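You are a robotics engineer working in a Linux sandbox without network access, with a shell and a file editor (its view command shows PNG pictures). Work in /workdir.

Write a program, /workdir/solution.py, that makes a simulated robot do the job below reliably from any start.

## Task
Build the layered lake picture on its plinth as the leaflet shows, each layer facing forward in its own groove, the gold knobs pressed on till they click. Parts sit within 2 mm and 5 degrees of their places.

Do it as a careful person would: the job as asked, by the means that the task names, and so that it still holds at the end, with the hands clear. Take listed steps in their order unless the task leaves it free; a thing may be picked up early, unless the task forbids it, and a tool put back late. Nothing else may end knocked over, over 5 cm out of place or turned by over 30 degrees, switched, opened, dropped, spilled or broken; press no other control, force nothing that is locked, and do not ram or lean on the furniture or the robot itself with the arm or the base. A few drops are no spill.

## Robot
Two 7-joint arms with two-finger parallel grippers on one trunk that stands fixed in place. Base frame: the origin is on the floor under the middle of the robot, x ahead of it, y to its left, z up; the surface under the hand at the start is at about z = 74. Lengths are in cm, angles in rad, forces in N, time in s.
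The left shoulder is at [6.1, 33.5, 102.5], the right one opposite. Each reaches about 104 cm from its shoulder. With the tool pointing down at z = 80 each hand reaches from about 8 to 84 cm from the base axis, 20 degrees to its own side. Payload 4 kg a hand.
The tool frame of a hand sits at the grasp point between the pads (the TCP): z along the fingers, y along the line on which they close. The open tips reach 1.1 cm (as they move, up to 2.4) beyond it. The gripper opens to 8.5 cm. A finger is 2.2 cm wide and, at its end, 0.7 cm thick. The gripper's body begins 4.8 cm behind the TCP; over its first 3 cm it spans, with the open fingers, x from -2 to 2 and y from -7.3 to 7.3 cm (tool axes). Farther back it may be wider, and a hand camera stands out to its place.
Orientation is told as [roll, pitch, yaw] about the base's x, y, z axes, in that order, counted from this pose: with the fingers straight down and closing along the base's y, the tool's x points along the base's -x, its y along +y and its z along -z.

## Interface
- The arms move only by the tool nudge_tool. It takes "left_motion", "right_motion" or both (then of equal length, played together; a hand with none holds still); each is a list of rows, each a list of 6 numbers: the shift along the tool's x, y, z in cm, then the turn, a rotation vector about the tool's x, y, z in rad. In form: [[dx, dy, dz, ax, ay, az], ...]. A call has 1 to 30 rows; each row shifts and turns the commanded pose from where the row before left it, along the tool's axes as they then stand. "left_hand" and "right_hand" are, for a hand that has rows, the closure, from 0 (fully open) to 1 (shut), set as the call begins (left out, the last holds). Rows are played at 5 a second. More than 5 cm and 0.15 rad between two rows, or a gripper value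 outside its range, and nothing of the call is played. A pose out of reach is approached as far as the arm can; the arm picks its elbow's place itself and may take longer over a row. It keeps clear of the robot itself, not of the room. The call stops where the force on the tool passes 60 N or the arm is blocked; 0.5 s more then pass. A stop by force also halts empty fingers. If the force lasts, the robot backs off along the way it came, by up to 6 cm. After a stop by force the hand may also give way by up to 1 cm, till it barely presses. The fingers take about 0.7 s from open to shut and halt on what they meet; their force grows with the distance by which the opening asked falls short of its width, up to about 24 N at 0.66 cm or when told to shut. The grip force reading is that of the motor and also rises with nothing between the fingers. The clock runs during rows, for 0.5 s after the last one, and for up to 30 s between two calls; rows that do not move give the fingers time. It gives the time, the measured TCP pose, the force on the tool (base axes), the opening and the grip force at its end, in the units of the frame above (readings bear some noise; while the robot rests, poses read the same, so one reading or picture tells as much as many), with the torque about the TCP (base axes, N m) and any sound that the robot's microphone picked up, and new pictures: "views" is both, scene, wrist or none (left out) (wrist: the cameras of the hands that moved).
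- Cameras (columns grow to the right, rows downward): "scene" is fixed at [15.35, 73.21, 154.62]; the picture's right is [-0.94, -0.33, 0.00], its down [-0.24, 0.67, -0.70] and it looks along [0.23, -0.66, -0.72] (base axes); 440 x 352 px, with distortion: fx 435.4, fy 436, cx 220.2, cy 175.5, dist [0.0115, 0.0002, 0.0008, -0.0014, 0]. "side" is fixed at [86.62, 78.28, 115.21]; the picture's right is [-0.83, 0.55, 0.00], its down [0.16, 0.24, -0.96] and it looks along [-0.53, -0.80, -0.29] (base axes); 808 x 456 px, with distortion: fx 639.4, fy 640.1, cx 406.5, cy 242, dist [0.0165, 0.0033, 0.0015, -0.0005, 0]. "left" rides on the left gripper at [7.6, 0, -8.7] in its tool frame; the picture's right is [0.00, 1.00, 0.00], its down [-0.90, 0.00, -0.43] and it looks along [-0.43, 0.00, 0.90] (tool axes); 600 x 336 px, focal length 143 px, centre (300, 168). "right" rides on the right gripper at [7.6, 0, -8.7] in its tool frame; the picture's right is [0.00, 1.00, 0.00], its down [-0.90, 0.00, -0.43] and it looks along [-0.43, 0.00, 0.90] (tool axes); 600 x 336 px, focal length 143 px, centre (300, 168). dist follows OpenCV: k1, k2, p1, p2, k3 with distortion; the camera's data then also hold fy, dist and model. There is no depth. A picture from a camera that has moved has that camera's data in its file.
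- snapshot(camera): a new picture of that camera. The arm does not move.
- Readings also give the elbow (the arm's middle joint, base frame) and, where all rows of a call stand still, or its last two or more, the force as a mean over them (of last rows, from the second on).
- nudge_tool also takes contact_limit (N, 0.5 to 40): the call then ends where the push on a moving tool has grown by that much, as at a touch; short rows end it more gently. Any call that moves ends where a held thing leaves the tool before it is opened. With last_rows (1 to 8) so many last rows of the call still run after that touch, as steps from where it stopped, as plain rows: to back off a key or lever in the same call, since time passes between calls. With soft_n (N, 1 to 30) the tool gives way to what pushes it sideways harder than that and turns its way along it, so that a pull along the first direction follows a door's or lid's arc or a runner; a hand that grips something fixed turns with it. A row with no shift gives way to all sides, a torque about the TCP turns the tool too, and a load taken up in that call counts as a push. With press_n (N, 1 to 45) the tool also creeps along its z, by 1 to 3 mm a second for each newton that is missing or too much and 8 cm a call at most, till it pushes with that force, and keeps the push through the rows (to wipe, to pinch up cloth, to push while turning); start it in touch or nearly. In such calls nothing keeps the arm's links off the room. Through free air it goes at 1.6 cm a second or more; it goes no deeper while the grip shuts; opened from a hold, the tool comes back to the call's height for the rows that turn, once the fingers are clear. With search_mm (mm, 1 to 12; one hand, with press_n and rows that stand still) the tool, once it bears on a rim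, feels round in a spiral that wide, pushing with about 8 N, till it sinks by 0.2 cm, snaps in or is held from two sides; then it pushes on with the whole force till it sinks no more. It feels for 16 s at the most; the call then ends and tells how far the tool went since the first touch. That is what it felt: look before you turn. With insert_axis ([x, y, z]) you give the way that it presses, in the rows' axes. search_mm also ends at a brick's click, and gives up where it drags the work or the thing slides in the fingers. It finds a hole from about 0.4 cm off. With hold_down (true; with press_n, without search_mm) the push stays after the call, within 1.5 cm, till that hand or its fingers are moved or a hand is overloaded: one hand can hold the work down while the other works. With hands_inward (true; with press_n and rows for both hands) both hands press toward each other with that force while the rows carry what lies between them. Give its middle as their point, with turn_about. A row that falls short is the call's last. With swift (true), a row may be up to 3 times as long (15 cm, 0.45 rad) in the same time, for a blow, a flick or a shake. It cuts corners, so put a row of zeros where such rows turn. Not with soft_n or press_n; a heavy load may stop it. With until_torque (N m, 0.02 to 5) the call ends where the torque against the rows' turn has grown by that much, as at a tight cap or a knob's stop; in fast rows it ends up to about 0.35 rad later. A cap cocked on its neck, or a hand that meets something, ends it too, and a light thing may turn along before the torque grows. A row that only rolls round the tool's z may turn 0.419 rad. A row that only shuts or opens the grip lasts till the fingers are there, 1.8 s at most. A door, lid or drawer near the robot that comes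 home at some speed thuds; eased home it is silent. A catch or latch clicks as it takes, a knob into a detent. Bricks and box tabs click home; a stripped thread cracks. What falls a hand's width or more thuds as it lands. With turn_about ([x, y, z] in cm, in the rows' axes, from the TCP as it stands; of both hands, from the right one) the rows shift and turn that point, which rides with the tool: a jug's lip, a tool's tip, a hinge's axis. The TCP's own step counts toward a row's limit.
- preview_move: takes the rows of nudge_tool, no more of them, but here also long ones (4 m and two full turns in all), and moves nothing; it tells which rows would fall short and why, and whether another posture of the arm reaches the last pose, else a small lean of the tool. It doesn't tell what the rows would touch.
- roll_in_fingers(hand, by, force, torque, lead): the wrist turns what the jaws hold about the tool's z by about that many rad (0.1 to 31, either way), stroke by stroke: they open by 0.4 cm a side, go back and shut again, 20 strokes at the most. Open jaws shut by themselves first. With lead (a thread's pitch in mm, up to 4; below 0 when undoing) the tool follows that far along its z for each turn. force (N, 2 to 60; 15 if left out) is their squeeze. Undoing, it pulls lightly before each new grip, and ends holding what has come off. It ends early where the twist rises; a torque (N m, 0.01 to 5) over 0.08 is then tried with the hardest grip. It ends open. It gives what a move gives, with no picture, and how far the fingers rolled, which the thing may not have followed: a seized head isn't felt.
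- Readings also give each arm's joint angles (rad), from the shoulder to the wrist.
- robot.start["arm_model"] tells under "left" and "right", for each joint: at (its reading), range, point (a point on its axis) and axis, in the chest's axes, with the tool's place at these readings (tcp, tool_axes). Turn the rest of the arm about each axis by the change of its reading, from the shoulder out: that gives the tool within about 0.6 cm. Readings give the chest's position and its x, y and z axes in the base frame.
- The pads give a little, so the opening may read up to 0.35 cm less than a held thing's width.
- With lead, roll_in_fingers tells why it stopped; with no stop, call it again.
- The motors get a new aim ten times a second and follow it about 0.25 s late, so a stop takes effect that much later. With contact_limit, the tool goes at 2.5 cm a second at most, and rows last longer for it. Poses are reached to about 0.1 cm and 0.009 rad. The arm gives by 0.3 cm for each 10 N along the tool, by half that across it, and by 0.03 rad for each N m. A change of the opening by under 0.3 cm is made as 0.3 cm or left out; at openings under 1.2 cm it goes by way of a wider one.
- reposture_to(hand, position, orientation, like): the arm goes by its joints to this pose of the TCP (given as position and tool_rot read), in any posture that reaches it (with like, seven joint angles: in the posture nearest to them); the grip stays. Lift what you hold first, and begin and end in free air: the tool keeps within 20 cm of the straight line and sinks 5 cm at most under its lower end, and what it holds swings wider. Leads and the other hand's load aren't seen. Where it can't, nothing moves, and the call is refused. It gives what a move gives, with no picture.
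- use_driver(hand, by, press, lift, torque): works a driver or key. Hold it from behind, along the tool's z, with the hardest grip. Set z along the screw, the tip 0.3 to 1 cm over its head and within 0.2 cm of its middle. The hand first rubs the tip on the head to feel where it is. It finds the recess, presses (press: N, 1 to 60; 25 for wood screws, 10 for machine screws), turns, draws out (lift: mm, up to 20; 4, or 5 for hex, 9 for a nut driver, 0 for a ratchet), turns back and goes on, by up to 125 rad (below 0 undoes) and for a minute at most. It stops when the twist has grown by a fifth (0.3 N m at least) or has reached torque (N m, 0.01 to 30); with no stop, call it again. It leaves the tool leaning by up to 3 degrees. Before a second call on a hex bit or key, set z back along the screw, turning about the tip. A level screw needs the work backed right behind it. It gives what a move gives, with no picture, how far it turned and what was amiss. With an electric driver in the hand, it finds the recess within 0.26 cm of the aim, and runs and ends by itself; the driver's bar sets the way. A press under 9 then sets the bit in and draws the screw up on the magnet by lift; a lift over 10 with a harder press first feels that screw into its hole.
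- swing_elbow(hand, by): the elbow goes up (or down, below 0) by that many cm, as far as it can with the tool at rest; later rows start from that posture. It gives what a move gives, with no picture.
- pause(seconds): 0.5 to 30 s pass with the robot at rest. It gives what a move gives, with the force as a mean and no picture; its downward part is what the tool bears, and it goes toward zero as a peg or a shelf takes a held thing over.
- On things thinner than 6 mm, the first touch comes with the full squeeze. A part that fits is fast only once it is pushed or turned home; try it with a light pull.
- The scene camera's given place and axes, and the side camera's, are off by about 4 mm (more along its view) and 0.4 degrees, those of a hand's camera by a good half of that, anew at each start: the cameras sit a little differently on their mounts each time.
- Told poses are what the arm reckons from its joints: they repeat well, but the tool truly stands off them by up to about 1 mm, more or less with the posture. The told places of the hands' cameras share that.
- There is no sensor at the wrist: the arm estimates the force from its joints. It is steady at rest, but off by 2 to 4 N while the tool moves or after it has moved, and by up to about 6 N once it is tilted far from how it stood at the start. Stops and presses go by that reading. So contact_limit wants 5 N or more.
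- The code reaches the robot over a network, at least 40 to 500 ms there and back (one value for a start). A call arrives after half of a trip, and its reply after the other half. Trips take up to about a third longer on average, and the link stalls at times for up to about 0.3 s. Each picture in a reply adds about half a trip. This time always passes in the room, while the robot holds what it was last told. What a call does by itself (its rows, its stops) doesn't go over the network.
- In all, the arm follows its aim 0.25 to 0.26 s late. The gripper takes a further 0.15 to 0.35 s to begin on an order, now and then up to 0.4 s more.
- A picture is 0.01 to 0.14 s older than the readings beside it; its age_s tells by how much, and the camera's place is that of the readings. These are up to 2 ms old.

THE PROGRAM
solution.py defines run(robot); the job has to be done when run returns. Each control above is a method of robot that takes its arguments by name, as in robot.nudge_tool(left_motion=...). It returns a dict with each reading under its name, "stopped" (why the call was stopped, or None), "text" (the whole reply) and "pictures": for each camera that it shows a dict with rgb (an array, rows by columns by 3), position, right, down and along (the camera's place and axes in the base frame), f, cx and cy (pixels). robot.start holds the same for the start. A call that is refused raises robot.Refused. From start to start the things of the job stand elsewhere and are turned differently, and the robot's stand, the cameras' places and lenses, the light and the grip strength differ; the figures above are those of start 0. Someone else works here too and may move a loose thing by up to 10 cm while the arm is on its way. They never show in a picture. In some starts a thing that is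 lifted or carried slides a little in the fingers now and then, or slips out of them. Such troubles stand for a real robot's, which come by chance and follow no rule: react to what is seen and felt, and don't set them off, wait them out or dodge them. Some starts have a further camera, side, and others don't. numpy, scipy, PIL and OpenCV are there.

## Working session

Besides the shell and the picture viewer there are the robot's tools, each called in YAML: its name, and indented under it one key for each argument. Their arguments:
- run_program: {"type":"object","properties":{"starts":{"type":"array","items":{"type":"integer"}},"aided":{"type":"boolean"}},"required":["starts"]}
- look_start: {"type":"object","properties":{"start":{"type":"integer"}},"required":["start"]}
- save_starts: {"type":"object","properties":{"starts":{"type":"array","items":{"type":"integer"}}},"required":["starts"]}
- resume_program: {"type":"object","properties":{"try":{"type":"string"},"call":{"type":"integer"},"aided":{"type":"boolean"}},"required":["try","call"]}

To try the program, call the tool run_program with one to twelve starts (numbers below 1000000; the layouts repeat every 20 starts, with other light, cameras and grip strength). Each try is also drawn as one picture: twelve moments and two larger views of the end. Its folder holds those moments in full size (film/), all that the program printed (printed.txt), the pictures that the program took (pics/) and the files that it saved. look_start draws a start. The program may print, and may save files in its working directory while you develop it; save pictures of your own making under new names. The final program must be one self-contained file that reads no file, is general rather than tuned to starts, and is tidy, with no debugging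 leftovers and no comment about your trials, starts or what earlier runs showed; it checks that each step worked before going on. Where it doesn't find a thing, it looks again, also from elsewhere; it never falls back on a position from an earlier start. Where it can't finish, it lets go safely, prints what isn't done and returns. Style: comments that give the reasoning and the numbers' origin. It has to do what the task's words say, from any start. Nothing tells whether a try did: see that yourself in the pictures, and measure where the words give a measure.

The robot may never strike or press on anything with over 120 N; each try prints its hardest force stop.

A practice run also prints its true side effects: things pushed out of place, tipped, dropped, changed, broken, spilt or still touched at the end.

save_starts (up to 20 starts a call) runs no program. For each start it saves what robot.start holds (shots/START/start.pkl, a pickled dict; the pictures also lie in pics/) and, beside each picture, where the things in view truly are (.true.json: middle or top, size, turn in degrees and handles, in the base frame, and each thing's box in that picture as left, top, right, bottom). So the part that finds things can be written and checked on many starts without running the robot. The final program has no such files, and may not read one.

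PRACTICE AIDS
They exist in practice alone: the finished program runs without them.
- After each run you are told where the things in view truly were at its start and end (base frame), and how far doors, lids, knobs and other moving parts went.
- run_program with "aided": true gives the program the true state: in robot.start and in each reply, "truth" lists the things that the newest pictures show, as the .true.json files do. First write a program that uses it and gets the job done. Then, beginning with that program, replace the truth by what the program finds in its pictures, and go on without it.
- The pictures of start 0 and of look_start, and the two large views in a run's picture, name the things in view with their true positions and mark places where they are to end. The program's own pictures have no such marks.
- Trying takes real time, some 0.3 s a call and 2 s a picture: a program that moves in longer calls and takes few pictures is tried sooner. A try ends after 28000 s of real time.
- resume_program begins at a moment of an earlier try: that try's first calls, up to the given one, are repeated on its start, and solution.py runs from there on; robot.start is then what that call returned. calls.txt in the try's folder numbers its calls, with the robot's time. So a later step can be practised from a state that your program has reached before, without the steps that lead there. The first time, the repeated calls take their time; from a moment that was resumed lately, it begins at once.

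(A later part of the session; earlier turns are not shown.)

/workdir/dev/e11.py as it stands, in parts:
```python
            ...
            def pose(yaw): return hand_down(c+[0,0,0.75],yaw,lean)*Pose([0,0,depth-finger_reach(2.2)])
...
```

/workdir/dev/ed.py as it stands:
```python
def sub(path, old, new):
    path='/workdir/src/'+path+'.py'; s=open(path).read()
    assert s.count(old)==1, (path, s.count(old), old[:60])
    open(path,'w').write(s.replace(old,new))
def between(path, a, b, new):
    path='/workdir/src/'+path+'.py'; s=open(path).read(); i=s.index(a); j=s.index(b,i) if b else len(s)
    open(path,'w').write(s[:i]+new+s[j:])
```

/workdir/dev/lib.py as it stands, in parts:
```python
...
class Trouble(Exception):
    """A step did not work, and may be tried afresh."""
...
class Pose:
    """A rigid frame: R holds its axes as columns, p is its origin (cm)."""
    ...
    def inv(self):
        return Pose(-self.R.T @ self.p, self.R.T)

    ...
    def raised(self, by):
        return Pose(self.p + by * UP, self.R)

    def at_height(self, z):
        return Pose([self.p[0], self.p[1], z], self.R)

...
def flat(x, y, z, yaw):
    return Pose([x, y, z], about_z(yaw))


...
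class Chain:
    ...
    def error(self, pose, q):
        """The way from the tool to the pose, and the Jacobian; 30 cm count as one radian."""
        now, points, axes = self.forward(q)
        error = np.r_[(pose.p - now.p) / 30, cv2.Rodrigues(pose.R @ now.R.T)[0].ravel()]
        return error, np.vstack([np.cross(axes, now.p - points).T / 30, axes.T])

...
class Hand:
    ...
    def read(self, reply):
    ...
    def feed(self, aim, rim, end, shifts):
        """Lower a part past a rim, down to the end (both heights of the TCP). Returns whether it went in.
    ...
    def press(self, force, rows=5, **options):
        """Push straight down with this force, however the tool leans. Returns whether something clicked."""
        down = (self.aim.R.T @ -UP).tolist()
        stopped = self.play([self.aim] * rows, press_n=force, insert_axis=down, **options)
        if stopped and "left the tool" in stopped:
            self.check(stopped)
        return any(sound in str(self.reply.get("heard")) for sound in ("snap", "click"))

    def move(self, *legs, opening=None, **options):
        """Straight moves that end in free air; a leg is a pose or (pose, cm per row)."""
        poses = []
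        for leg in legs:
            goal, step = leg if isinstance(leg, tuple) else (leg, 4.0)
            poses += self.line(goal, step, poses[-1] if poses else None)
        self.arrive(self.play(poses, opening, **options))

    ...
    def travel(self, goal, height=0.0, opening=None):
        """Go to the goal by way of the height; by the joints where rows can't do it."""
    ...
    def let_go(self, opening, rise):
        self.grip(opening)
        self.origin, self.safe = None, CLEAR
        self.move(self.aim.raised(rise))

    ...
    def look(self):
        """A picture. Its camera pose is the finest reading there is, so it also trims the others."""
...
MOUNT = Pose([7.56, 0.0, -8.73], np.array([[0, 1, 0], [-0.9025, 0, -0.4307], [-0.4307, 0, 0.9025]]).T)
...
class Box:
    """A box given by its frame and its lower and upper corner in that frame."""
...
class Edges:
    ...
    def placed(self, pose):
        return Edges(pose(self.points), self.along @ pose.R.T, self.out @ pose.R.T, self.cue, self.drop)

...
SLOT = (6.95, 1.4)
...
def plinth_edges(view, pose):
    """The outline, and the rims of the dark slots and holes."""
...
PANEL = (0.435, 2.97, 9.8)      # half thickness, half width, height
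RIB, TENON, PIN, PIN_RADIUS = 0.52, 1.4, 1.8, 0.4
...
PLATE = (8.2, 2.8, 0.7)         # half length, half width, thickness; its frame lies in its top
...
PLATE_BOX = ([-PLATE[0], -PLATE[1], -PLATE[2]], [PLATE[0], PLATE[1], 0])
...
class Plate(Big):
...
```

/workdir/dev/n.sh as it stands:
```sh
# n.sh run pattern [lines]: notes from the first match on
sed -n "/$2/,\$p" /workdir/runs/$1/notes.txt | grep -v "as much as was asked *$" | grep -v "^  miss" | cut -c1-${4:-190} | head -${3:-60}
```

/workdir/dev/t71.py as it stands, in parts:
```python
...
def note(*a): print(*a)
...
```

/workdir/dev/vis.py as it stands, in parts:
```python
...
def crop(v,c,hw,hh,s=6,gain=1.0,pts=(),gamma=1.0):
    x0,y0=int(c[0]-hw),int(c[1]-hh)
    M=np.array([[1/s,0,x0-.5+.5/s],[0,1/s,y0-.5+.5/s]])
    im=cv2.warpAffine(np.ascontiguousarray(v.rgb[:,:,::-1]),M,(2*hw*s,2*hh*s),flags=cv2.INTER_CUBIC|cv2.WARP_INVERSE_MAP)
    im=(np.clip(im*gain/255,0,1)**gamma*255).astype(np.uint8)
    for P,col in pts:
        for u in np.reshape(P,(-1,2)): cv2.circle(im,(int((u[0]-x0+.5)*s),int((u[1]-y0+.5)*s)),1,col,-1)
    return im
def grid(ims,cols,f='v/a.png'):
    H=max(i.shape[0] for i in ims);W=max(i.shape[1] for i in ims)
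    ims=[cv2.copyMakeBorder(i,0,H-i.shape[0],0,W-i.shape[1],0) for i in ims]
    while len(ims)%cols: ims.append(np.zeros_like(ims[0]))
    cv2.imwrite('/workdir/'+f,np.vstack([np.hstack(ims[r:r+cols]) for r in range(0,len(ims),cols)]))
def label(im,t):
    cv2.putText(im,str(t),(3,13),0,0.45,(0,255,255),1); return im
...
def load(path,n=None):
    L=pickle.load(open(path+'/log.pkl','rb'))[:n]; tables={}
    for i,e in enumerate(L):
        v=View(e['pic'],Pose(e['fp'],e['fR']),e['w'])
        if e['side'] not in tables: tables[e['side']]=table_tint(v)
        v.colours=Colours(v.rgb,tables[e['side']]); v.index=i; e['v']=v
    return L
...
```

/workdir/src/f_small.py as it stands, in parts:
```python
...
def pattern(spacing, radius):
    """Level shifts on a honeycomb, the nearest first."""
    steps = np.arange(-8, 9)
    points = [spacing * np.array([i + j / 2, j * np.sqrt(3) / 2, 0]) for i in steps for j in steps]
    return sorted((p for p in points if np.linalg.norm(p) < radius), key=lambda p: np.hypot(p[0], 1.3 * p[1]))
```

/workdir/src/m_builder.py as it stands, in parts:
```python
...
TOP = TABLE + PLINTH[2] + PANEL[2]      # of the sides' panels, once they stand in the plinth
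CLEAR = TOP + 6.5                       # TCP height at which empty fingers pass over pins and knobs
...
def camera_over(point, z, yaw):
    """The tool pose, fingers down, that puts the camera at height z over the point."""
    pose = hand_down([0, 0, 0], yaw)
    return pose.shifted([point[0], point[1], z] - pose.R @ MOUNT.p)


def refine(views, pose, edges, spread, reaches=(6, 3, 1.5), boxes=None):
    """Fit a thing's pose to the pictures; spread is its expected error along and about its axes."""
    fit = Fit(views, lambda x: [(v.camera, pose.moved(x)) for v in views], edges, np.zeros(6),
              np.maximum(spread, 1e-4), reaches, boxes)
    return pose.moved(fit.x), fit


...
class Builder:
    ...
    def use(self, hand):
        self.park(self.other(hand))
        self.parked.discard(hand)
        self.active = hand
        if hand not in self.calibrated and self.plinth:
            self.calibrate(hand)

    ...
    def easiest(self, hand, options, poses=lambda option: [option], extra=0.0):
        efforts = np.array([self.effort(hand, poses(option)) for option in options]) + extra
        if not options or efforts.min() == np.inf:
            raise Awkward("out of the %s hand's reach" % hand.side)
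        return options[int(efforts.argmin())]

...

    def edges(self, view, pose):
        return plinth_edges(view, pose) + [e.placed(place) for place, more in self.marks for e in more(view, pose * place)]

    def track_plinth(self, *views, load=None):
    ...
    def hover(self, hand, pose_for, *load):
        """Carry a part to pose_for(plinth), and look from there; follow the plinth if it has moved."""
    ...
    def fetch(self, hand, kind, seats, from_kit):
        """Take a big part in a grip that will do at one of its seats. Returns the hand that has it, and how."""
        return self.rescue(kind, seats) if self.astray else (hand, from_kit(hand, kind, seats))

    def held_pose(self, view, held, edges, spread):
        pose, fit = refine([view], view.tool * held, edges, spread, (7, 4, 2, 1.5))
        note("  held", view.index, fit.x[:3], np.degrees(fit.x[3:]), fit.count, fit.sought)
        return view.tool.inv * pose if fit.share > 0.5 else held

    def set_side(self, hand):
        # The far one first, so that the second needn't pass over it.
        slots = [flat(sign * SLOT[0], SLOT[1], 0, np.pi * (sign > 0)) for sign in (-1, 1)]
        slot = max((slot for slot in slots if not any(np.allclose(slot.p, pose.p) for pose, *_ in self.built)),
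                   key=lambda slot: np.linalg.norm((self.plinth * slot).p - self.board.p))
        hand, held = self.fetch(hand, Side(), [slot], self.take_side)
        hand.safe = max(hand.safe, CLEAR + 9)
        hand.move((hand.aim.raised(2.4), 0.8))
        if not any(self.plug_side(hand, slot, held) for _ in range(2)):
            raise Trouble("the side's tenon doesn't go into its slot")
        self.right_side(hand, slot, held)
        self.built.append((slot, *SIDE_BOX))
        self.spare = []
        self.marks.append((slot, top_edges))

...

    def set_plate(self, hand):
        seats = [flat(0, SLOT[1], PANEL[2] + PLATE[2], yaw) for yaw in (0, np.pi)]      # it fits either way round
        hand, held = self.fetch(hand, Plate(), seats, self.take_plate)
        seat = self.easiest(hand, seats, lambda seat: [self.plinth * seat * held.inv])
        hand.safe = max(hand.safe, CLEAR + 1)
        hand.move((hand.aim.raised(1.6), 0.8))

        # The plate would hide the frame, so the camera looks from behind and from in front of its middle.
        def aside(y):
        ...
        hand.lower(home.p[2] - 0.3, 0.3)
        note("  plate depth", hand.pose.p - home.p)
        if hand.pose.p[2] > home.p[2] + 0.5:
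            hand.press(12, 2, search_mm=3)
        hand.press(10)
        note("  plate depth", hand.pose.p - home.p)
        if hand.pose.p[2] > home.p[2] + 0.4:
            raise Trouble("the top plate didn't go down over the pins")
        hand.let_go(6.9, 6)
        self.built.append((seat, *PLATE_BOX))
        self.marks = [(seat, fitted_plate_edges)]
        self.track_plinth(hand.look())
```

View /workdir/v/a.png

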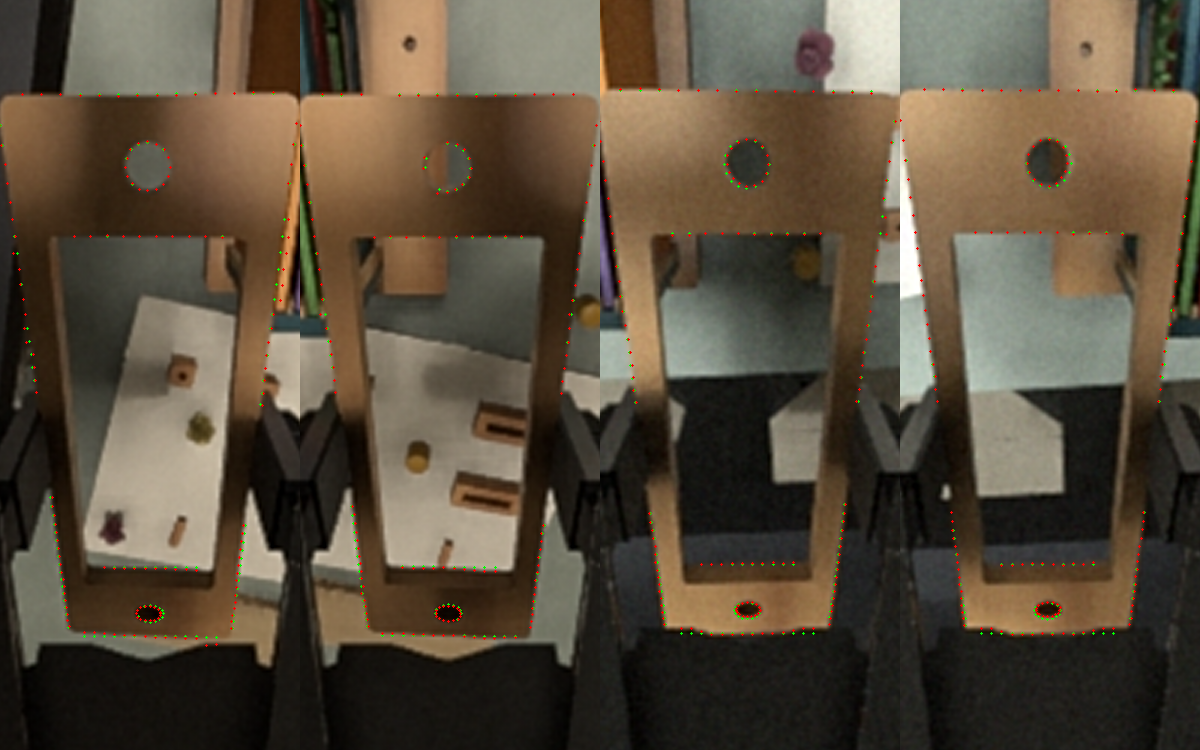

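```bash
cd /workdir && python3 - <<'E'
exec(open('/workdir/dev/ed.py').read())
sub('m_builder','''    def edges(self, view, pose):
        return plinth_edges(view, pose) + [e.placed(place) for place, more in self.marks for e in more(view, pose * place)]
''','''    def top_marks(self, view, pose):
        return [e.placed(place) for place, more in self.marks for e in more(view, pose * place)]

    def edges(self, view, pose):
        return plinth_edges(view, pose) + self.top_marks(view, pose)
''')
between('m_builder','    def set_plate(self, hand):','        hand.let_go(6.9, 6)','''    def find_pins(self, hand):
        """The sides lean a little in their slots, so this gives the plinth's pose as their tops have it."""
        self.use(hand)
        view = self.hover(hand, lambda plinth: self.easiest(hand, [
            camera_over(plinth([0, SLOT[1], 0]), TOP + 15.5, plinth.yaw + yaw) for yaw in (np.pi / 2, -np.pi / 2)]))
        frame, fit = refine([view], self.plinth, self.top_marks, [0.2, 0.2, 0.05, 0, 0, 0.02], (3, 2, 1.5))
        note("  pins", view.index, fit.x[:3], np.degrees(fit.x[5]), fit.error[:2], fit.count, fit.sought)
        return frame.at_height(self.plinth.p[2]) if fit.share > 0.5 else self.plinth

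    def set_plate(self, hand):
        frame = self.find_pins(hand)
        seats = [flat(0, SLOT[1], PANEL[2] + PLATE[2], yaw) for yaw in (0, np.pi)]      # it fits either way round
        hand, held = self.fetch(hand, Plate(), seats, self.take_plate)
        seat = self.easiest(hand, seats, lambda seat: [frame * seat * held.inv])
        hand.safe = max(hand.safe, CLEAR + 1)
        hand.move((hand.aim.raised(1.6), 0.8))
        # From beside the frame the plate shows against the table, and the camera sees that the pins are still there.
        middle = -0.6 * (seat * held.inv)(MOUNT.p)[0]
        hand.travel(self.easiest(hand, [frame * Pose([middle, y, PIN + 4]) * seat * held.inv for y in (8, -11)], extra=[0, 50]), hand.safe)
        view = hand.look()
        _, fit = refine([view], frame, self.top_marks, [0.3, 0.3, 0.1, 0, 0, 0.02], boxes=lambda view: [Box(view.tool * held, *PLATE_BOX)])
        note("  pins again", view.index, fit.x[:3], np.degrees(fit.x[5]), fit.error[:2], fit.count, fit.sought)
        if fit.share < 0.4 or np.abs(fit.x[:2]).max() > 0.5:
            raise Trouble("the frame isn't where it was")
        plate, fit = refine([view], view.tool * held, held_plate_edges, [0.2, 0.1, 0.5, 0.01, 0.02, 0.01], (8, 8, 4, 2, 1.5))
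        note("  held", view.index, fit.x[:3], np.degrees(fit.x[3:]), fit.count, fit.sought)
        home = frame * seat * (plate.inv * view.tool if fit.share > 0.7 else held.inv)
        hand.move(home.raised(PIN + 4))
        if not hand.feed(home, home.p[2] + PIN + 0.1, home.p[2] - 0.2, pattern(0.12, 0.3)):
            raise Trouble("the top plate doesn't go on the pins")
        hand.press(12)
        note("  plate depth", hand.pose.p - home.p)
        if hand.pose.p[2] > home.p[2] + 0.4:
            raise Trouble("the top plate didn't go down over the pins")
''')
between('m_builder','    def held_pose(','    def set_side(','')
E
grep -n "held_pose" src/*; grep -n -A12 "^def pattern" src/*.py; sed -n '/hand.let_go(6.9, 6)/,$p' src/m_builder.py; cat src/f_small.py
```

```text
src/f_small.py:261:def pattern(spacing, radius):
src/f_small.py-262-    """Level shifts on a honeycomb, the nearest first."""
src/f_small.py-263-    steps = np.arange(-8, 9)
src/f_small.py-264-    points = [spacing * np.array([i + j / 2, j * np.sqrt(3) / 2, 0]) for i in steps for j in steps]
src/f_small.py-265-    return sorted((p for p in points if np.linalg.norm(p) < radius), key=lambda p: np.hypot(p[0], 1.3 * p[1]))
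        hand.let_go(6.9, 6)
        self.built.append((seat, *PLATE_BOX))
        self.marks = [(seat, fitted_plate_edges)]
        self.track_plinth(hand.look())


# ---------------------------------------------------------------- knobs and roses

def rings(profile, n=24):
    """Points on circles about the z axis, one circle for each (radius, height)."""
    angle = np.arange(n) * 2 * np.pi / n
    return np.concatenate([np.c_[r * np.cos(angle), r * np.sin(angle), np.full(n, z)] for r, z in profile])


def along(axis, p=(0, 0, 0)):
    """A frame with this z axis and a level y axis."""
    heading, tilt = np.arctan2(axis[1], axis[0]), np.arccos(np.clip(axis[2], -1, 1))
    return Pose(p, about_z(heading) @ turn([0, tilt, 0]))


PEG = 1.3                                                 # the length of a rose's peg
LEVELS = TABLE + np.array([0, BOARD[2], PLINTH[2]])       # what a small part may rest on


class Knob:
    """A round part's frame lies at the end that goes first onto its seat; z runs to its top."""
    name, hues = "gold knob", (-95, -58)
    width, height = 1.9, 2.0            # between the pads; from end to end
    middle = 1.0                        # height of the coloured body's middle
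    body = rings([(0.95, 0), (0.95, 1.7), (0.86, 1.91), (0.65, 2.0)])
    blur = np.full(len(body), 0.04)     # how far the outline may stray from these points
    peg, solid = None, body
    flank = (0.0, 1.8)                  # from where to where the pads can bear on it
    rests = (0, 90)                     # the ways in which it can safely be put down, the best first
    tilts = (0, 90, 180)                # the ways in which it can rest on a level top


class PinkRose:
    name, hues = "pink rose", (0, 50)
    width, height, middle = 2.2, 2.6, 1.9
    body = rings([(0.88, 1.3), (1.15, 2.3), (0.6, 2.6)])
    blur = np.repeat([0.04, 0.15, 0.15], 24)        # the disc under the petals is truly round
    peg = rings([(0.29, 0), (0.29, 1.3)], 8)
    solid = np.r_[peg, rings([(0.88, 1.3), (1.1, 1.5), (1.1, 2.6)])]
    flank = (1.5, 2.6)
    rests = (62, 90, 114)                           # from 114 degrees it rolls over on its side
    tilts = (0, 62, 90, 180)


class GreenRose(PinkRose):
    name, hues = "green rose", (-100, -62)


class Outline:
    """The blob of a small part's colour round a point in a picture, enlarged for finer edges."""
    ZOOM = 3
    WAYS = rings([(1, 0)])[:, :2]

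    def __init__(self, view, point, kind, table):
        self.view = view
        self.scale = self.ZOOM * view.f / view.camera.inv(point)[2]        # enlarged pixels per cm
        half = int(3.6 * self.scale)
        self.corner = view.pixels(point) - half / self.ZOOM
        steps = np.arange(2 * half + 1) / self.ZOOM
        self.colours = Colours(view.sample(self.corner + np.stack(np.meshgrid(steps, steps), -1)), table)
        self.wood = self.colours.dyed(-62, -20, 0.16)
        dyed = ndimage.binary_opening(self.colours.dyed(*kind.hues, 0.24), iterations=2)
        blobs, _ = ndimage.label(ndimage.binary_closing(dyed, iterations=2))
        rows, columns = np.indices(blobs.shape)
        shares = np.bincount(blobs[np.hypot(rows - half, columns - half) < 1.6 * self.scale])
        shares[0] = 0
        self.mask = ndimage.binary_fill_holes(blobs == shares.argmax()) & (shares.max() > 0)
        self.area = self.mask.sum() / self.scale ** 2
        if self.mask.any():
            self.reach = (np.argwhere(self.mask)[:, ::-1] @ self.WAYS.T).max(0) + 0.5

    def pixels(self, points):
        return (self.view.pixels(points) - self.corner) * self.ZOOM

    def drawn(self, points):
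        hull = cv2.convexHull(np.round(self.pixels(points) * 16).astype(np.int32))
        return cv2.fillConvexPoly(np.zeros(self.mask.shape, np.uint8), hull, 1, shift=4) > 0

    def equations(self, pose, kind):
        """For each way out of the blob: how a shift moves the model's outline, and how far it has to go."""
        world = pose(kind.body)
        reach = self.pixels(world) @ self.WAYS.T
        outermost = reach.argmax(0)
        middle = pose([0, 0, kind.middle])
        slopes = (self.pixels(middle + 0.01 * np.eye(3)) - self.pixels(middle)) / 0.01
        return np.c_[self.WAYS @ slopes.T, self.reach - reach.max(0)] / (kind.blur[outermost, None] * self.scale)

    def mismatch(self, pose, kind):
        """The area (square cm) on which picture and model disagree, less what speaks for the model."""
        body = self.drawn(pose(kind.body))
        wrong = (body ^ self.mask).sum() / self.scale ** 2
        facing = unit(pose.p - self.view.camera.p) @ pose.R[:, 2]       # 1 if the lower end faces the camera
        if kind.peg is None:
            # A knob's hole is far darker than the face round it.
            hole, face = (np.median(self.view.sample(self.pixels(pose(rings([(r, 0)], 8))), self.colours.light))
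                          for r in (0.12, 0.68))
            return wrong - 4 * max(facing - 0.1, 0) * (min(face - hole, 1.0) - 0.3)
        # A peg is a thin strip of wood; wood that goes on beside it is something else.
        free = ~body | (facing > 0)
        peg = self.drawn(pose(kind.peg)) & free
        beside = self.drawn(pose(kind.peg * [2.6, 2.6, 1])) & free & ~peg
        score = (peg & ~self.wood).sum() - (peg & self.wood).sum() + (beside & self.wood).sum()
        return wrong + 2 * score / self.scale ** 2


def fit_small(outlines, kind, middle, axis):
    """The pose with this axis that fits the outlines best."""
    pose = along(axis, middle - kind.middle * axis)
    for _ in range(3):
        rows = np.concatenate([outline.equations(pose, kind) for outline in outlines])
        weight = 1 / np.sqrt(1 + (rows[:, 3:] / 2) ** 2)
        pose = pose.shifted(np.linalg.lstsq(rows[:, :3] * weight, rows[:, 3] * weight[:, 0], rcond=0.02)[0])
    return pose


def lowest(pose, kind):
    return pose(kind.solid)[:, 2].min()


def pose_small(outlines, kind, middle):
    """Try the ways in which the part can rest. Returns the best pose, its cost and its lead over any unlike one."""
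    def trial(tilt, heading):
        pose = fit_small(outlines, kind, middle, tilted(tilt, heading))
        afloat = max(np.abs(LEVELS - lowest(pose, kind)).min() - 0.3, 0)
        return np.mean([outline.mismatch(pose, kind) for outline in outlines]) + 2 * afloat, tilt, heading, pose

    trials = [trial(tilt, heading) for tilt in kind.tilts for heading in range(0, 360 if 0 < tilt < 180 else 1, 15)]
    _, tilt, heading, _ = min(trials, key=lambda t: t[0])
    cost, _, _, pose = min((trial(tilt, heading + more) for more in range(-9, 10, 3)), key=lambda t: t[0])
    rival = min(t[0] for t in trials if t[3].R[:, 2] @ pose.R[:, 2] < 0.5)
    return pose, cost, rival - cost


def goldness(outlines):
    """Above 0 for a knob, below for the green rose: their hues are close, but the knob is redder."""
    colours = np.concatenate([o.colours.tint[ndimage.binary_erosion(o.mask, iterations=5)] for o in outlines])
    bright = colours[colours[:, 2] >= np.median(colours[:, 2])]
    return np.median(bright[:, 0] + 0.2 * bright[:, 1]) - 0.11


def small_spots(view, kind, boxes, middle):
    """Where blobs of about this part's colour and size lie on the table, the likeliest first."""
    colours = view.colours
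    blobs, _ = ndimage.label(ndimage.binary_opening(colours.dyed(*kind.hues, 0.25), np.ones((2, 2))))
    spots = []
    for number, window in enumerate(ndimage.find_objects(blobs), 1):
        pixels = np.argwhere(blobs[window] == number) + [window[0].start, window[1].start]
        pixel = pixels.mean(0)[::-1]
        if view.rays(pixel)[2] > -0.2:
            continue
        point = view.on_level(pixel, TABLE + 1.7)
        area = len(pixels) * (view.camera.inv(point)[2] / view.f) ** 2
        if 1.2 < area < 12 and len(pixels) > 0.35 * blobs[window].size and view.shows(point[None], boxes, 0)[0]:
            red, blue, _ = np.median(colours.tint[tuple(pixels.T)], 0)
            gold = red + 0.2 * blue > 0.11
            other = kind is not PinkRose and gold != (kind is Knob)
            spots.append((np.linalg.norm(point[:2] - middle) + 25 * other, point))
    return [point for cost, point in sorted(spots, key=lambda spot: spot[0]) if cost < 75]


# ---------------------------------------------------------------- room for the gripper

def filled(low, high, spacing):
    """Points through a box and through its mirror image across the tool's y."""
    steps = [np.linspace(a, b, int(np.ceil((b - a) / spacing)) + 1) for a, b in zip(low, high)]
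    points = np.stack(np.meshgrid(*steps), -1).reshape(-1, 3)
    return np.r_[points, points * [1, -1, 1]]


def finger_points(width, opening):
    """The pads and the links behind them, all the way from this opening to a part's width."""
    near, far, tip = width / 2 + 0.1, opening / 2, finger_reach(width)
    return np.r_[filled([-1.1, near, tip - 2], [1.1, far + 0.66, tip], 0.7),
                 filled([-0.7, far + 1.35, tip - 2], [0.7, far + 1.35, tip - 0.65], 0.7)]


# Linkage, body, camera, the box opposite it and the wrist, from the description and from pictures of the hand.
BODY = np.r_[filled([-2, 0, -4.8], [2, 4.5, -1.3], 1.5), filled([-2, 0, -8.5], [2, 7.3, -4.8], 2),
             filled([4, 0, -11.5], [9.7, 4.5, -8.5], 2), filled([-5.6, 0, -12.5], [-4, 3, -8.5], 2),
             rings([(4.5, z) for z in (-8.5, -10.5, -13, -16)] + [(7, z) for z in range(-19, -38, -3)], 12)]


def hand_boxes(tool, width):
    """The same as boxes, and the fingers, for a hand that holds something this wide."""
    return [Box(tool, [-1.1, -width / 2 - 1.4, -1.3], [1.1, width / 2 + 1.4, finger_reach(width)]),
            Box(tool, [-2, -4.5, -4.8], [2, 4.5, -1.3]), Box(tool, [-2, -7.3, -8.5], [2, 7.3, -4.8]),
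            Box(tool, [-5.6, -4.5, -17], [9.7, 4.5, -8.5]), Box(tool, [-7, -7, -38], [7, 7, -17])]


def clearance(points, boxes):
    return min(points[:, 2].min() - TABLE, *(box.distance(points).min() for box in boxes))


class Ground:
    """What the pictures show of the other loose things round a part, which lies within these points."""

    def __init__(self, views, points):
        self.maps = []
        for view in views:
            # 1 for bare ground, -1 for a thing, 0 for the part itself and for deep shade.
            colours = view.colours
            marks = np.float32(colours.strength < 0.15) * (colours.light > -1.6) - (colours.strength > 0.2)
            own = cv2.convexHull(np.round(view.pixels(points)).astype(np.int32))
            self.maps.append((view, cv2.fillConvexPoly(marks, own, 0)))

    def occupied(self, points):
        """How many points may lie in a thing: no picture shows bare ground behind them, and some show a thing."""
        points = points[points[:, 2] < TABLE + 3.5]
        bare, thing = np.zeros((2, len(points)), bool)
        for view, marks in self.maps if len(points) else []:
            pixels = view.pixels(points)
            seen = view.sample(pixels[:, None], marks)[:, 0] * view.inside(pixels)
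            bare |= seen > 0.5
            thing |= seen < -0.5
        return (thing & ~bare).sum()


def round_grips(kind, lean):
    """Tool poses in a round part's frame at this lean, each with its flaw: the less it holds, the more."""
    tip, grips = finger_reach(kind.width), []
    flank = np.linspace([0, 0, kind.flank[0]], [0, 0, kind.flank[1]], 20)
    for across in (0, 0.4, -0.4, 0.8, -0.8):
        for depth in np.arange(-0.3, 1.7, 0.15):
            grip = hand_down(flank.mean(0), 0, lean) * Pose([across, 0, depth - tip])
            local = grip.inv(flank)
            held = np.ptp(kind.flank) * ((np.abs(local[:, 0]) < 1.1) & (local[:, 2] < tip)).mean()
            if held > 0.55:
                grips.append((2 * (np.ptp(kind.flank) - held) - depth + abs(across), grip))
    return sorted(grips, key=lambda grip: grip[0])


def end_grips(yaw):
    """A lying knob can also be taken by its two ends, though only to be laid down elsewhere."""
    middle = Pose([0, 0, Knob.middle], turn([0, np.pi / 2, 0]) @ about_z(yaw + np.pi / 2))
    return sorted(((1.5 - depth + abs(across), middle * Pose([across, 0, depth - finger_reach(Knob.height)]))
                   for depth in (0.7, 0.3) for across in (0, 0.4, -0.4, 0.8, -0.8)), key=lambda grip: grip[0])


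def self_clear(tool):
    """Whether the wrist, 31 cm behind the TCP, stays well off the robot's trunk."""
    return tool([0, 0, -31])[0] > 17


def tilted(tilt, heading):
    """The direction that is tilted from the vertical by so many degrees, toward a heading."""
    return about_z(np.radians(heading)) @ turn([0, np.radians(tilt), 0]) @ UP


def tilt_of(pose):
    return np.degrees(np.arccos(np.clip(pose.R[2, 2], -1, 1)))


def seen_shift(hand, view, kind, pose):
    """How far a small part is seen from this pose, across the line of sight; None if it isn't seen."""
    middle = pose([0, 0, kind.middle])
    outline = Outline(view, middle, kind, hand.table)
    return fit_small([outline], kind, middle, pose.R[:, 2]).p - pose.p if outline.area > 1 else None


def pattern(spacing, radius):
    """Level shifts on a honeycomb, the nearest first."""
    steps = np.arange(-8, 9)
    points = [spacing * np.array([i + j / 2, j * np.sqrt(3) / 2, 0]) for i in steps for j in steps]
    return sorted((p for p in points if np.linalg.norm(p) < radius), key=lambda p: np.hypot(p[0], 1.3 * p[1]))
```

```bash
cd /workdir && sh dev/n.sh 031_start201 "== set_rose" 12 200; echo; sh dev/n.sh 021_start201 "== set_rose" 22 200; echo; sh dev/n.sh 031_start205 "== set_rose" 22 200; echo; sh dev/n.sh 031_start313 "== set_rose ..pink" 26 200
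```

```text
== set_rose ['green rose', 1] right 353 t715
  small green rose 75 [ 39.96 -28.86  75.8 ] [0. 0. 1.] cost 1.17 lead 1.24
!! set_rose the green rose can't be gripped as it lies 359 
== set_rose ['green rose', 1] left 361 t758
   before swing [ 0.28  0.32  1.03  1.59 -0.27  1.39 -0.79]
   #363 t762 swing l {'hand': 'left', 'by': 30} [ 41.66  51.36 105.36] F [0.2 0.7 0.2] w 0.0 left hand out of reach, approached as far as the arm can: row 1 [ 0.17  0.28  0.85  1.59 -0.21  1.37 -0.86]
  small green rose 80 [ 40.07 -28.63  75.94] [0. 0. 1.] cost 1.12 lead 1.54
!! set_rose the green rose can't be gripped as it lies 371 
== set_rose ['green rose', 1] right 373 t810
  small green rose 85 [ 39.96 -28.85  75.77] [0. 0. 1.] cost 1.25 lead 1.16
!! set_rose the green rose can't be gripped as it lies 382 
== set_rose ['green rose', 1] left 384 t863

== set_rose (<class '<run_path>.GreenRose'>, 1) right 280 t540
  small green rose 86 [ 39.97 -28.85  75.86] [0. 0. 1.] cost 1.21 lead 1.36
  way True [ 47.19 -26.09  75.12] lean 38 pick 38 put 24 True [-0.    0.    1.61]
  before grip [-0.03 -0.09 -0.14]
  gripped 2.33 11 N
  ~true in hand 88 pegged paper rose [0.35 0.04 2.32] tilt 2
  small green rose 91 [ 46.45 -25.27  75.44] [-0.59  0.66  0.47] cost 1.07 lead 0.82
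  way True [ 53.19 -27.29  75.12] lean 60 pick 2 put 2 True [0.   0.   1.31]
  before grip [ 0.04 -0.19 -0.09]
  gripped 2.25 16 N
  ~true in hand 93 pegged paper rose [ 0.46 -0.03  1.74] tilt 62
  small green rose 96 [ 52.37 -26.61  75.45] [-0.59  0.66  0.47] cost 0.80 lead 1.23
  way True [ 54.99 -33.29  75.12] lean 60 pick 2 put 2 True [0.   0.   1.31]
  before grip [ 0.02 -0.06 -0.03]
  gripped 2.25 16 N
  ~true in hand 98 pegged paper rose [ 0.52 -0.02  1.65] tilt 62
  small green rose 101 [ 54.17 -32.59  75.37] [-0.62  0.62  0.47] cost 0.76 lead 1.15
  way True [ 40.9  -55.38  74.32] lean 60 pick 2 put 2 True [0.   0.   1.31]
  before grip [-0.03 -0.12 -0.03]
  gripped 2.25 16 N
  ~true in hand 103 pegged paper rose [ 0.42 -0.06  1.64] tilt 62
  small green rose 106 [ 40.78 -54.28  74.47] [-0.05  0.88  0.47] cost 0.97 lead 1.18

== set_rose ['green rose', 1] right 309 t505
  small green rose 74 [ 31.52 -19.2   75.96] [0. 0. 1.] cost 1.22 lead 1.42
  way None [34.42  5.43 75.65] lean 22 pick 22 put 22 False [0.   0.   1.61]
  before grip [-0.03 -0.04  0.  ]
  gripped 2.20 37 N [ 0.01  0.01 -0.01]
  ~true in hand 76 pegged paper rose [-0.29 -0.03  2.31] tilt 0
   #323 t526 nudge r {} [ 31.78 -19.82  79.14] F [-1.5 -0.1 -0.2] w 2.15 stopped in row 2 (right hand): the held thing left the tool 
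!! set_rose the part slipped out of the right hand 323 
== set_rose ['green rose', 1] right 325 t527
   before swing [-1.   -0.56 -1.19  1.91 -0.51  1.47 -0.08]
   #328 t534 swing r {'hand': 'right', 'by': 30} [ 23.99 -11.52 103.49] F [-0.4 -0.6  0. ] w 2.15 right hand out of reach, approached as far as the arm can: row 1 [-0.59 -0.08 -1.33  1.91 -0.09  1.25 
   #330 t539 repos r {'hand': 'right'} [ 35.99 -11.43 103.41] F [-0.1 -1.   0.7] w 2.15  [ 0.59  0.17 -0.04  1.71  0.01  1.26 -0.62]
   #333 t543 nudge r {'right_hand': 0.17647058823529416} [ 9.96 -4.71 81.89] F [ 0.5 -1.1  0.6] w 6.99 heard: thud 
  not green rose [ 19.63 -12.66  75.7 ] 0 False
  small green rose 86 [29.98 -9.76 74.62] [0.88 0.   0.47] cost 1.20 lead 0.94
!! set_rose the green rose can't be gripped as it lies 346 
== set_rose ['green rose', 1] left 348 t564
  small green rose 90 [29.8  -9.89 74.93] [ 0.88 -0.05  0.47] cost 0.73 lead 1.61
!! set_rose the green rose can't be gripped as it lies 356 
== set_rose ['green rose', 1] right 358 t589
  small green rose 94 [29.88 -9.81 74.58] [0.88 0.   0.47] cost 1.26 lead 0.92
!! set_rose the green rose can't be gripped as it lies 365 

== set_rose ['pink rose', -1] right 377 t652
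  small pink rose 94 [ 24.8  -17.73  74.63] [-0.87 -0.14  0.47] cost 0.33 lead 1.69
  way right [ 41.98 -14.1   75.12] lean 68 pick 6 put 6 True [0.   0.   1.46]
  before grip [-0.01 -0.05  0.01]
  gripped 2.23 31 N [-0.11  0.04  0.05]
  ~true in hand 96 pegged paper rose [0.58 0.1  1.8 ] tilt 61
   #389 t680 nudge r {} [ 24.09 -17.98  77.12] F [-0.6  1.  -0.1] w 2.28 stopped in row 1 (right hand): the held thing left the tool 
!! set_rose the part slipped out of the right hand 389 
== set_rose ['pink rose', -1] right 391 t682
   #400 t694 nudge r {'right_hand': 0.17647058823529416} [30.22 20.03 81.94] F [-0.2  1.5 -0.6] w 7.0 heard: thud 
  not pink rose [30.71 20.4  75.7 ] 0 False
!! set_rose no loose pink rose is to be seen 405 
== set_rose ['pink rose', -1] left 407 t702
   #409 t708 repos r {'hand': 'right'} [ 42.38 -47.13 105.19] F [-0.3  0.6  2.2] w 7.0  [-0.34  0.2   0.04  1.61 -0.01  1.33  0.38]
  small pink rose 110 [41.81 16.73 75.3 ] [ 0.  0. -1.] cost 1.25 lead 1.30
!! set_rose the pink rose can't be gripped as it lies 420 
== set_rose ['pink rose', -1] right 422 t730
  not pink rose [41.7  17.12 75.7 ] 0 False
!! set_rose no loose pink rose is to be seen 433 
== set_rose ['pink rose', -1] left 435 t751
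  small pink rose 122 [41.8  16.74 75.26] [ 0.  0. -1.] cost 1.26 lead 1.32
!! set_rose the pink rose can't be gripped as it lies 446 
== set_rose ['pink rose', -1] right 448 t772
   before swing [-0.69  0.4  -1.03  2.01  0.42  0.96  1.53]
   #449 t773 swing l {'hand': 'left', 'by': 30} [39.39 29.31 92.72] F [ 0.2 -0.6 -1.3] w 7.0 left hand out of reach, approached as far as the arm can: row 1 [-0.46  0.3  -0.69  2.02  0.24  0.91  1.73]
  not pink rose [41.73 17.09 75.7 ] 0 False
```

```bash
cd /workdir && sh dev/n.sh 031_start216 "== set_rose ..pink" 48 180;  echo; sh dev/n.sh 031_start22 "== set_knob" 60 180 | grep -v "^  rim\|^  fed\|^  top\|^  pressed"
```

```text
== set_rose ['pink rose', -1] right 422 t696
  not pink rose [ 33.08 -15.09  75.7 ] 1 False
  small pink rose 113 [33.39 -7.47 75.17] [ 0.  0. -1.] cost 0.70 lead 1.79
  way right [ 42.7  -39.84  76.91] lean 135 pick 45 put 21 True [-0.8   0.    2.06]
  before grip [-0.01 -0.12  0.01]
  gripped 2.24 14 N [0.02 0.02 0.05]
  ~true in hand 115 pegged paper rose [-0.34  0.06  1.45] tilt 179
  small pink rose 118 [ 42.7 -37.1  76. ] [ 0. -0. -1.] cost 0.60 lead 1.34
  way right [ 38.5  -30.96  76.91] lean 142 pick 38 put 28 False [0.8  0.   2.21]
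  before grip [ 0.02  0.04 -0.01]
  gripped 2.27 14 N [-0.02  0.02  0.  ]
  ~true in hand 120 pegged paper rose [0.28 0.04 1.64] tilt 180
  small pink rose 123 [ 38.4  -33.78  75.99] [ 0. -0. -1.] cost 0.53 lead 1.73
  way right [ 41.47 -28.17  76.91] lean 142 pick 38 put 28 False [0.8  0.   2.21]
  before grip [ 0.03  0.02 -0.01]
  gripped 2.32 18 N [-0.06  0.03 -0.06]
  ~true in hand 125 pegged paper rose [0.35 0.08 1.69] tilt 179
   #488 t812 repos r {'hand': 'right'} [ 41.49 -28.31  98.67] F [-2.8 -0.4  1.1] w 2.32  [ 0.45  0.09 -0.1   2.1   0.63  0.92 -1.71]
  small pink rose 128 [ 43.26 -30.32  76.05] [ 0.  0. -1.] cost 0.59 lead 1.59
  way right [ 32.5  -33.36  76.91] lean 158 pick 22 put 44 True [-0.4   0.    2.21]
  before grip [0.02 0.04 0.  ]
  gripped 2.27 14 N [ 0.01  0.04 -0.05]
  ~true in hand 130 pegged paper rose [-0.22  0.01  1.56] tilt 179
  small pink rose 133 [ 32.49 -36.11  75.99] [ 0. -0. -1.] cost 0.61 lead 1.56
!! set_rose the pink rose can't be gripped as it lies 520 
== set_rose ['pink rose', -1] left 522 t873
  small pink rose 137 [ 32.41 -36.19  75.95] [ 0.  0. -1.] cost 1.03 lead 1.19
  way left [28.27 -3.63 76.11] lean 135 pick 45 put 21 True [-0.8   0.    2.06]
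  before grip [-0.06 -0.07  0.01]
   before swing [ 0.55  1.5  -1.35  0.87  0.67  1.01  1.14]
   #532 t899 swing l {'hand': 'left', 'by': 30} [ 32.93 -35.52  80.91] F [ 1.3 -0.7 -2.1] w 3.44 left hand out of reach, approached as far as the arm can: row 1 [ 0.78  1.22 -0.33 
  gripped 2.32 14 N [-0.02 -0.    0.01]
  ~true in hand 139 pegged paper rose [-0.38 -0.02  1.43] tilt 180
  small pink rose 142 [28.36 -3.69 74.6 ] [0.59 0.66 0.47] cost 0.59 lead 1.56
  way None [39.68 -3.57 75.65] lean 38 pick 24 put 37 False [0.   0.   1.76]
  before grip [ 0.16  0.07 -0.18]
  gripped 2.24 14 N [-0.    0.03  0.03]
  ~true in hand 144 pegged paper rose [-0.26  0.04  2.32] tilt 62
  ~true in hand 145 pegged paper rose [-0.3  -0.14  2.39] tilt 1
  plinth 145 [ 0.3   0.03 -0.06] 1.82 [0.01 0.01] 74 143
  ~true in hand 146 pegged paper rose [-0.26 -0.06  2.36] tilt 37
  sought plinth [ 43.  -10.5  76.4] 0.5683512687683105
  plinth 146 [-0.07 -0.25 -0.01] -0.72 [0.02 0.01] 174 276
  ~true in hand 147 pegged paper rose [-0.26 -0.09  2.36] tilt 0
  plinth 147 [-0.02 -0.02 -0.03] 0.07 [0.01 0.02] 76 145
  ~true in hand 148 pegged paper rose [-0.26  0.    2.34] tilt 38
  sought plinth [43.  -9.3 76.4] 0.5692968964576721
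  plinth 148 [ 0.1  -0.32  0.01] -0.76 [0.02 0.01] 181 278

== set_knob [-1] right 294 t502
  small gold knob 67 [36.34 -9.53 75.03] [0. 1. 0.] cost 0.64 lead 0.36
  way right [ 44.5 -28.9  75.8] lean 105 pick 15 put 15 True [0.   0.   1.92]
  before grip None
!! set_knob the gold knob isn't where it was 304 
== set_knob [-1] right 306 t525
  small gold knob 72 [28.68 -4.03 74.92] [-1.  0.  0.] cost 0.58 lead 0.24
  small gold knob 75 [28.64 -4.03 74.89] [-1.    0.05  0.  ] cost 0.48 lead 0.25
!! set_knob the gold knob can't be gripped as it lies 318 
== set_knob [-1] left 320 t546
  small gold knob 79 [28.5 -4.2 75.1] [-1.  0.  0.] cost 0.71 lead 0.28
  small gold knob 81 [28.49 -4.22 75.02] [-1.  0.  0.] cost 0.56 lead 0.29
  way right [ 35.31 -23.81  75.8 ] lean 90 pick 40 put 0 True [ 0.4  -0.1   2.07]
   #333 t581 repos l {'hand': 'left'} [32.69  3.42 96.6 ] F [ 0.5 -2.4  0.5] w 3.12  [ 1.06  0.72 -0.02  1.3   0.33  1.75  0.44]
  before grip [0.04 0.01 0.01]
  gripped 2.01 34 N [-0.05  0.01  0.04]
  ~true in hand 83 gold knob [ 0.41 -0.02  2.  ] tilt 90
!! set_knob the gold knob is easier for the other hand 344 
== set_knob [-1] right 346 t605
  small gold knob 88 [ 35.11 -22.65  75.66] [-0.63  0.78  0.  ] cost 0.64 lead 0.38
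  way right [ 44.2  -27.6   74.85] lean 45 pick 45 put 45 False [-0.    0.    2.37]
  before grip [ 0.02  0.02 -0.01]
  gripped 1.89 33 N [-0.04 -0.02  0.02]
  ~true in hand 90 gold knob [ 0.07 -0.09  2.22] tilt 89
   #364 t643 repos r {'hand': 'right'} [ 44.5  -29.36  98.61] F [ 1.8  3.2 -2.2] w 1.89  [-0.41  0.51 -0.01  1.7  -0.64  1.46  2.4 ]
  small gold knob 93 [ 44.2  -27.63  75.85] [0. 0. 1.] cost 0.92 lead 0.53
  way None [34.01 -1.94 86.9 ] lean 0 pick 0 put 0 False [0.   0.   1.62]
  before grip [ 0.01  0.03 -0.01]
  gripped 1.89 34 N [ 0.   -0.01  0.06]
  ~true in hand 95 gold knob [-0.15 -0.09  1.46] tilt 0
  ~true in hand 96 gold knob [-0.05 -0.14  1.4 ] tilt 0
  plinth 96 [-0.1   0.03 -0.07] 0.12 [0.01 0.  ] 220 242
  plate 96 [-0.   -0.   -0.06] -0.0008436029957264302 [0.01 0.  ] 167 188
   #394 t696 nudge r {'press_n': 16, 'insert_axis': [-0.0019999986666669333, -0.0019999946666709335, 0.9999960000053332]} [33.91 -1.92 91.3 ] F [ 0.3  0.3 15.4] w 0.0 heard: snap 
== set_knob [1] right 395 t697
   #397 t703 repos r {'hand': 'right'} [ 31.99 -36.93  96.65] F [ 1.3  1.4 -0.5] w 7.05  [ 0.05 -0.01  0.21  2.15 -0.    1.    2.78]
  small gold knob 99 [ 27.53 -25.38  75.11] [-0.99  0.16  0.  ] cost 0.75 lead 0.28
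  small gold knob 101 [ 27.56 -25.43  75.  ] [-0.99  0.1   0.  ] cost 0.60 lead 0.19
  way right [ 44.91 -28.31  75.8 ] lean 97 pick 8 put 8 True [0.   0.   1.77]
  before grip [ 0.1  -0.07 -0.08]
  gripped 1.89 34 N [ 0.   -0.08 -0.02]
  ~true in hand 103 gold knob [-0.06  0.16  1.72] tilt 91
   #416 t736 repos r {'hand': 'right'} [ 44.42 -27.89  98.67] F [0.6 0.4 0.1] w 1.89  [ 0.06  0.31  0.01  1.7  -0.11  1.23 -0.79]
  small gold knob 106 [ 44.19 -27.7   75.65] [-0.74  0.67  0.  ] cost 0.47 lead 0.29
  small gold knob 109 [ 44.21 -27.7   75.66] [-0.71  0.71  0.  ] cost 0.42 lead 0.38
  way right [ 45.51 -22.31  75.8 ] lean 90 pick 0 put 0 True [0.   0.   1.62]
  before grip [ 0.02 -0.06 -0.03]
  gripped 1.83 34 N [ 0.1   0.01 -0.04]
  ~true in hand 111 gold knob [-0.34  0.15  1.71] tilt 90
  small gold knob 114 [ 44.81 -21.64  75.67] [-0.74  0.67  0.  ] cost 0.51 lead 0.25
  small gold knob 117 [ 44.81 -21.62  75.66] [-0.71  0.71  0.  ] cost 0.48 lead 0.36
  way right [ 44.5  -15.6   74.85] lean 45 pick 45 put 45 True [0.   0.   2.37]
   #457 t813 repos r {'hand': 'right'} [ 43.7  -20.62  96.68] F [ 2.4 -1.7  2.3] w 3.12  [ 0.88  0.35 -0.02  2.05  0.93  1.08 -2.29]
  before grip [ 0.02 -0.02  0.  ]
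  gripped 1.83 34 N [ 0.04 -0.04 -0.01]
  ~true in hand 119 gold knob [-0.22  0.1   2.26] tilt 90
```

```bash
cd /workdir && cat > dev/t80.py <<'E'
exec(open('/workdir/dev/vis.py').read())
ims=[]
for s,idx in ((205,(76,77,78,80)),(313,(96,97,98,100))):
    L=load('runs/031_start%d'%s,max(idx)+1)
    for i in idx:
        v=L[i]['v']; ims.append(label(crop(v,(300,195),50,50,3,1.2),'%d %d'%(s,i)))
        ts=[t for t in L[i]['truth'] if 'rose' in t['name']]; t=min(ts,key=lambda t:np.linalg.norm(v.tool.p-t['centre']),default=None)
        print(s,i,L[i]['tag'],L[i]['n'],L[i]['w'],t and (v.tool.inv(t['centre']),t['tilt']))
grid(ims,4)
E
python3 dev/t80.py; sed -n '318,324p' runs/031_start205/calls.txt | cut -c1-250;  grep -h "gripped 2\.[0-9]* " runs/0{19,20,21,31}*/notes.txt | awk '$2>2.08{print $3}' | sort -n | tr '\n' ' '; grep -c "left the tool" runs/0{19,20,21,31}*/notes.txt | grep -v ":0"
```

```text
205 76 close_on<take 322 2.2 (array([-0.29, -0.03,  2.31]), 0)
205 77 attempt<build 324 2.15 (array([-0.65,  0.01,  3.11]), 1)
205 78 look_down<locate 327 2.15 (array([-0.61,  0.05,  3.07]), 22)
205 80 close_looks<inspect 334 6.99 (array([19.99,  5.27,  6.99]), 59)
313 96 close_on<take 388 2.23 (array([0.58, 0.1 , 1.8 ]), 61)
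313 97 attempt<build 390 2.28 (array([0.6 , 0.09, 1.82]), 60)
313 98 look_down<locate 393 2.28 (array([0.63, 0.09, 1.73]), 66)
313 100 look_down<locate 397 2.28 (array([0.59, 0.09, 1.78]), 66)
318 520.0 s nudge_tool
319 522.0 s nudge_tool
320 523.6 s nudge_tool
321 524.8 s nudge_tool
322 524.9 s snapshot
323 525.8 s nudge_tool
324 525.9 s snapshot
11 12 12 12 12 12 12 12 12 12 12 13 13 13 13 13 13 13 13 14 14 14 14 14 14 14 14 14 14 14 14 14 15 15 15 15 15 15 15 15 15 15 15 16 16 16 16 16 16 16 16 16 16 16 16 16 16 16 16 16 16 16 16 16 16 16 16 16 16 16 16 16 16 16 16 16 16 16 16 16 16 17 17 17 17 18 18 18 18 18 18 18 18 19 19 19 19 19 20 21 22 26 31 37 runs/021_start200/notes.txt:1
runs/021_start201/notes.txt:1
runs/021_start207/notes.txt:1
runs/021_start208/notes.txt:1
runs/021_start211/notes.txt:2
runs/031_start200/notes.txt:1
runs/031_start205/notes.txt:1
runs/031_start216/notes.txt:1
runs/031_start22/notes.txt:1
runs/031_start302/notes.txt:1
runs/031_start313/notes.txt:1
runs/031_start315/notes.txt:1
```

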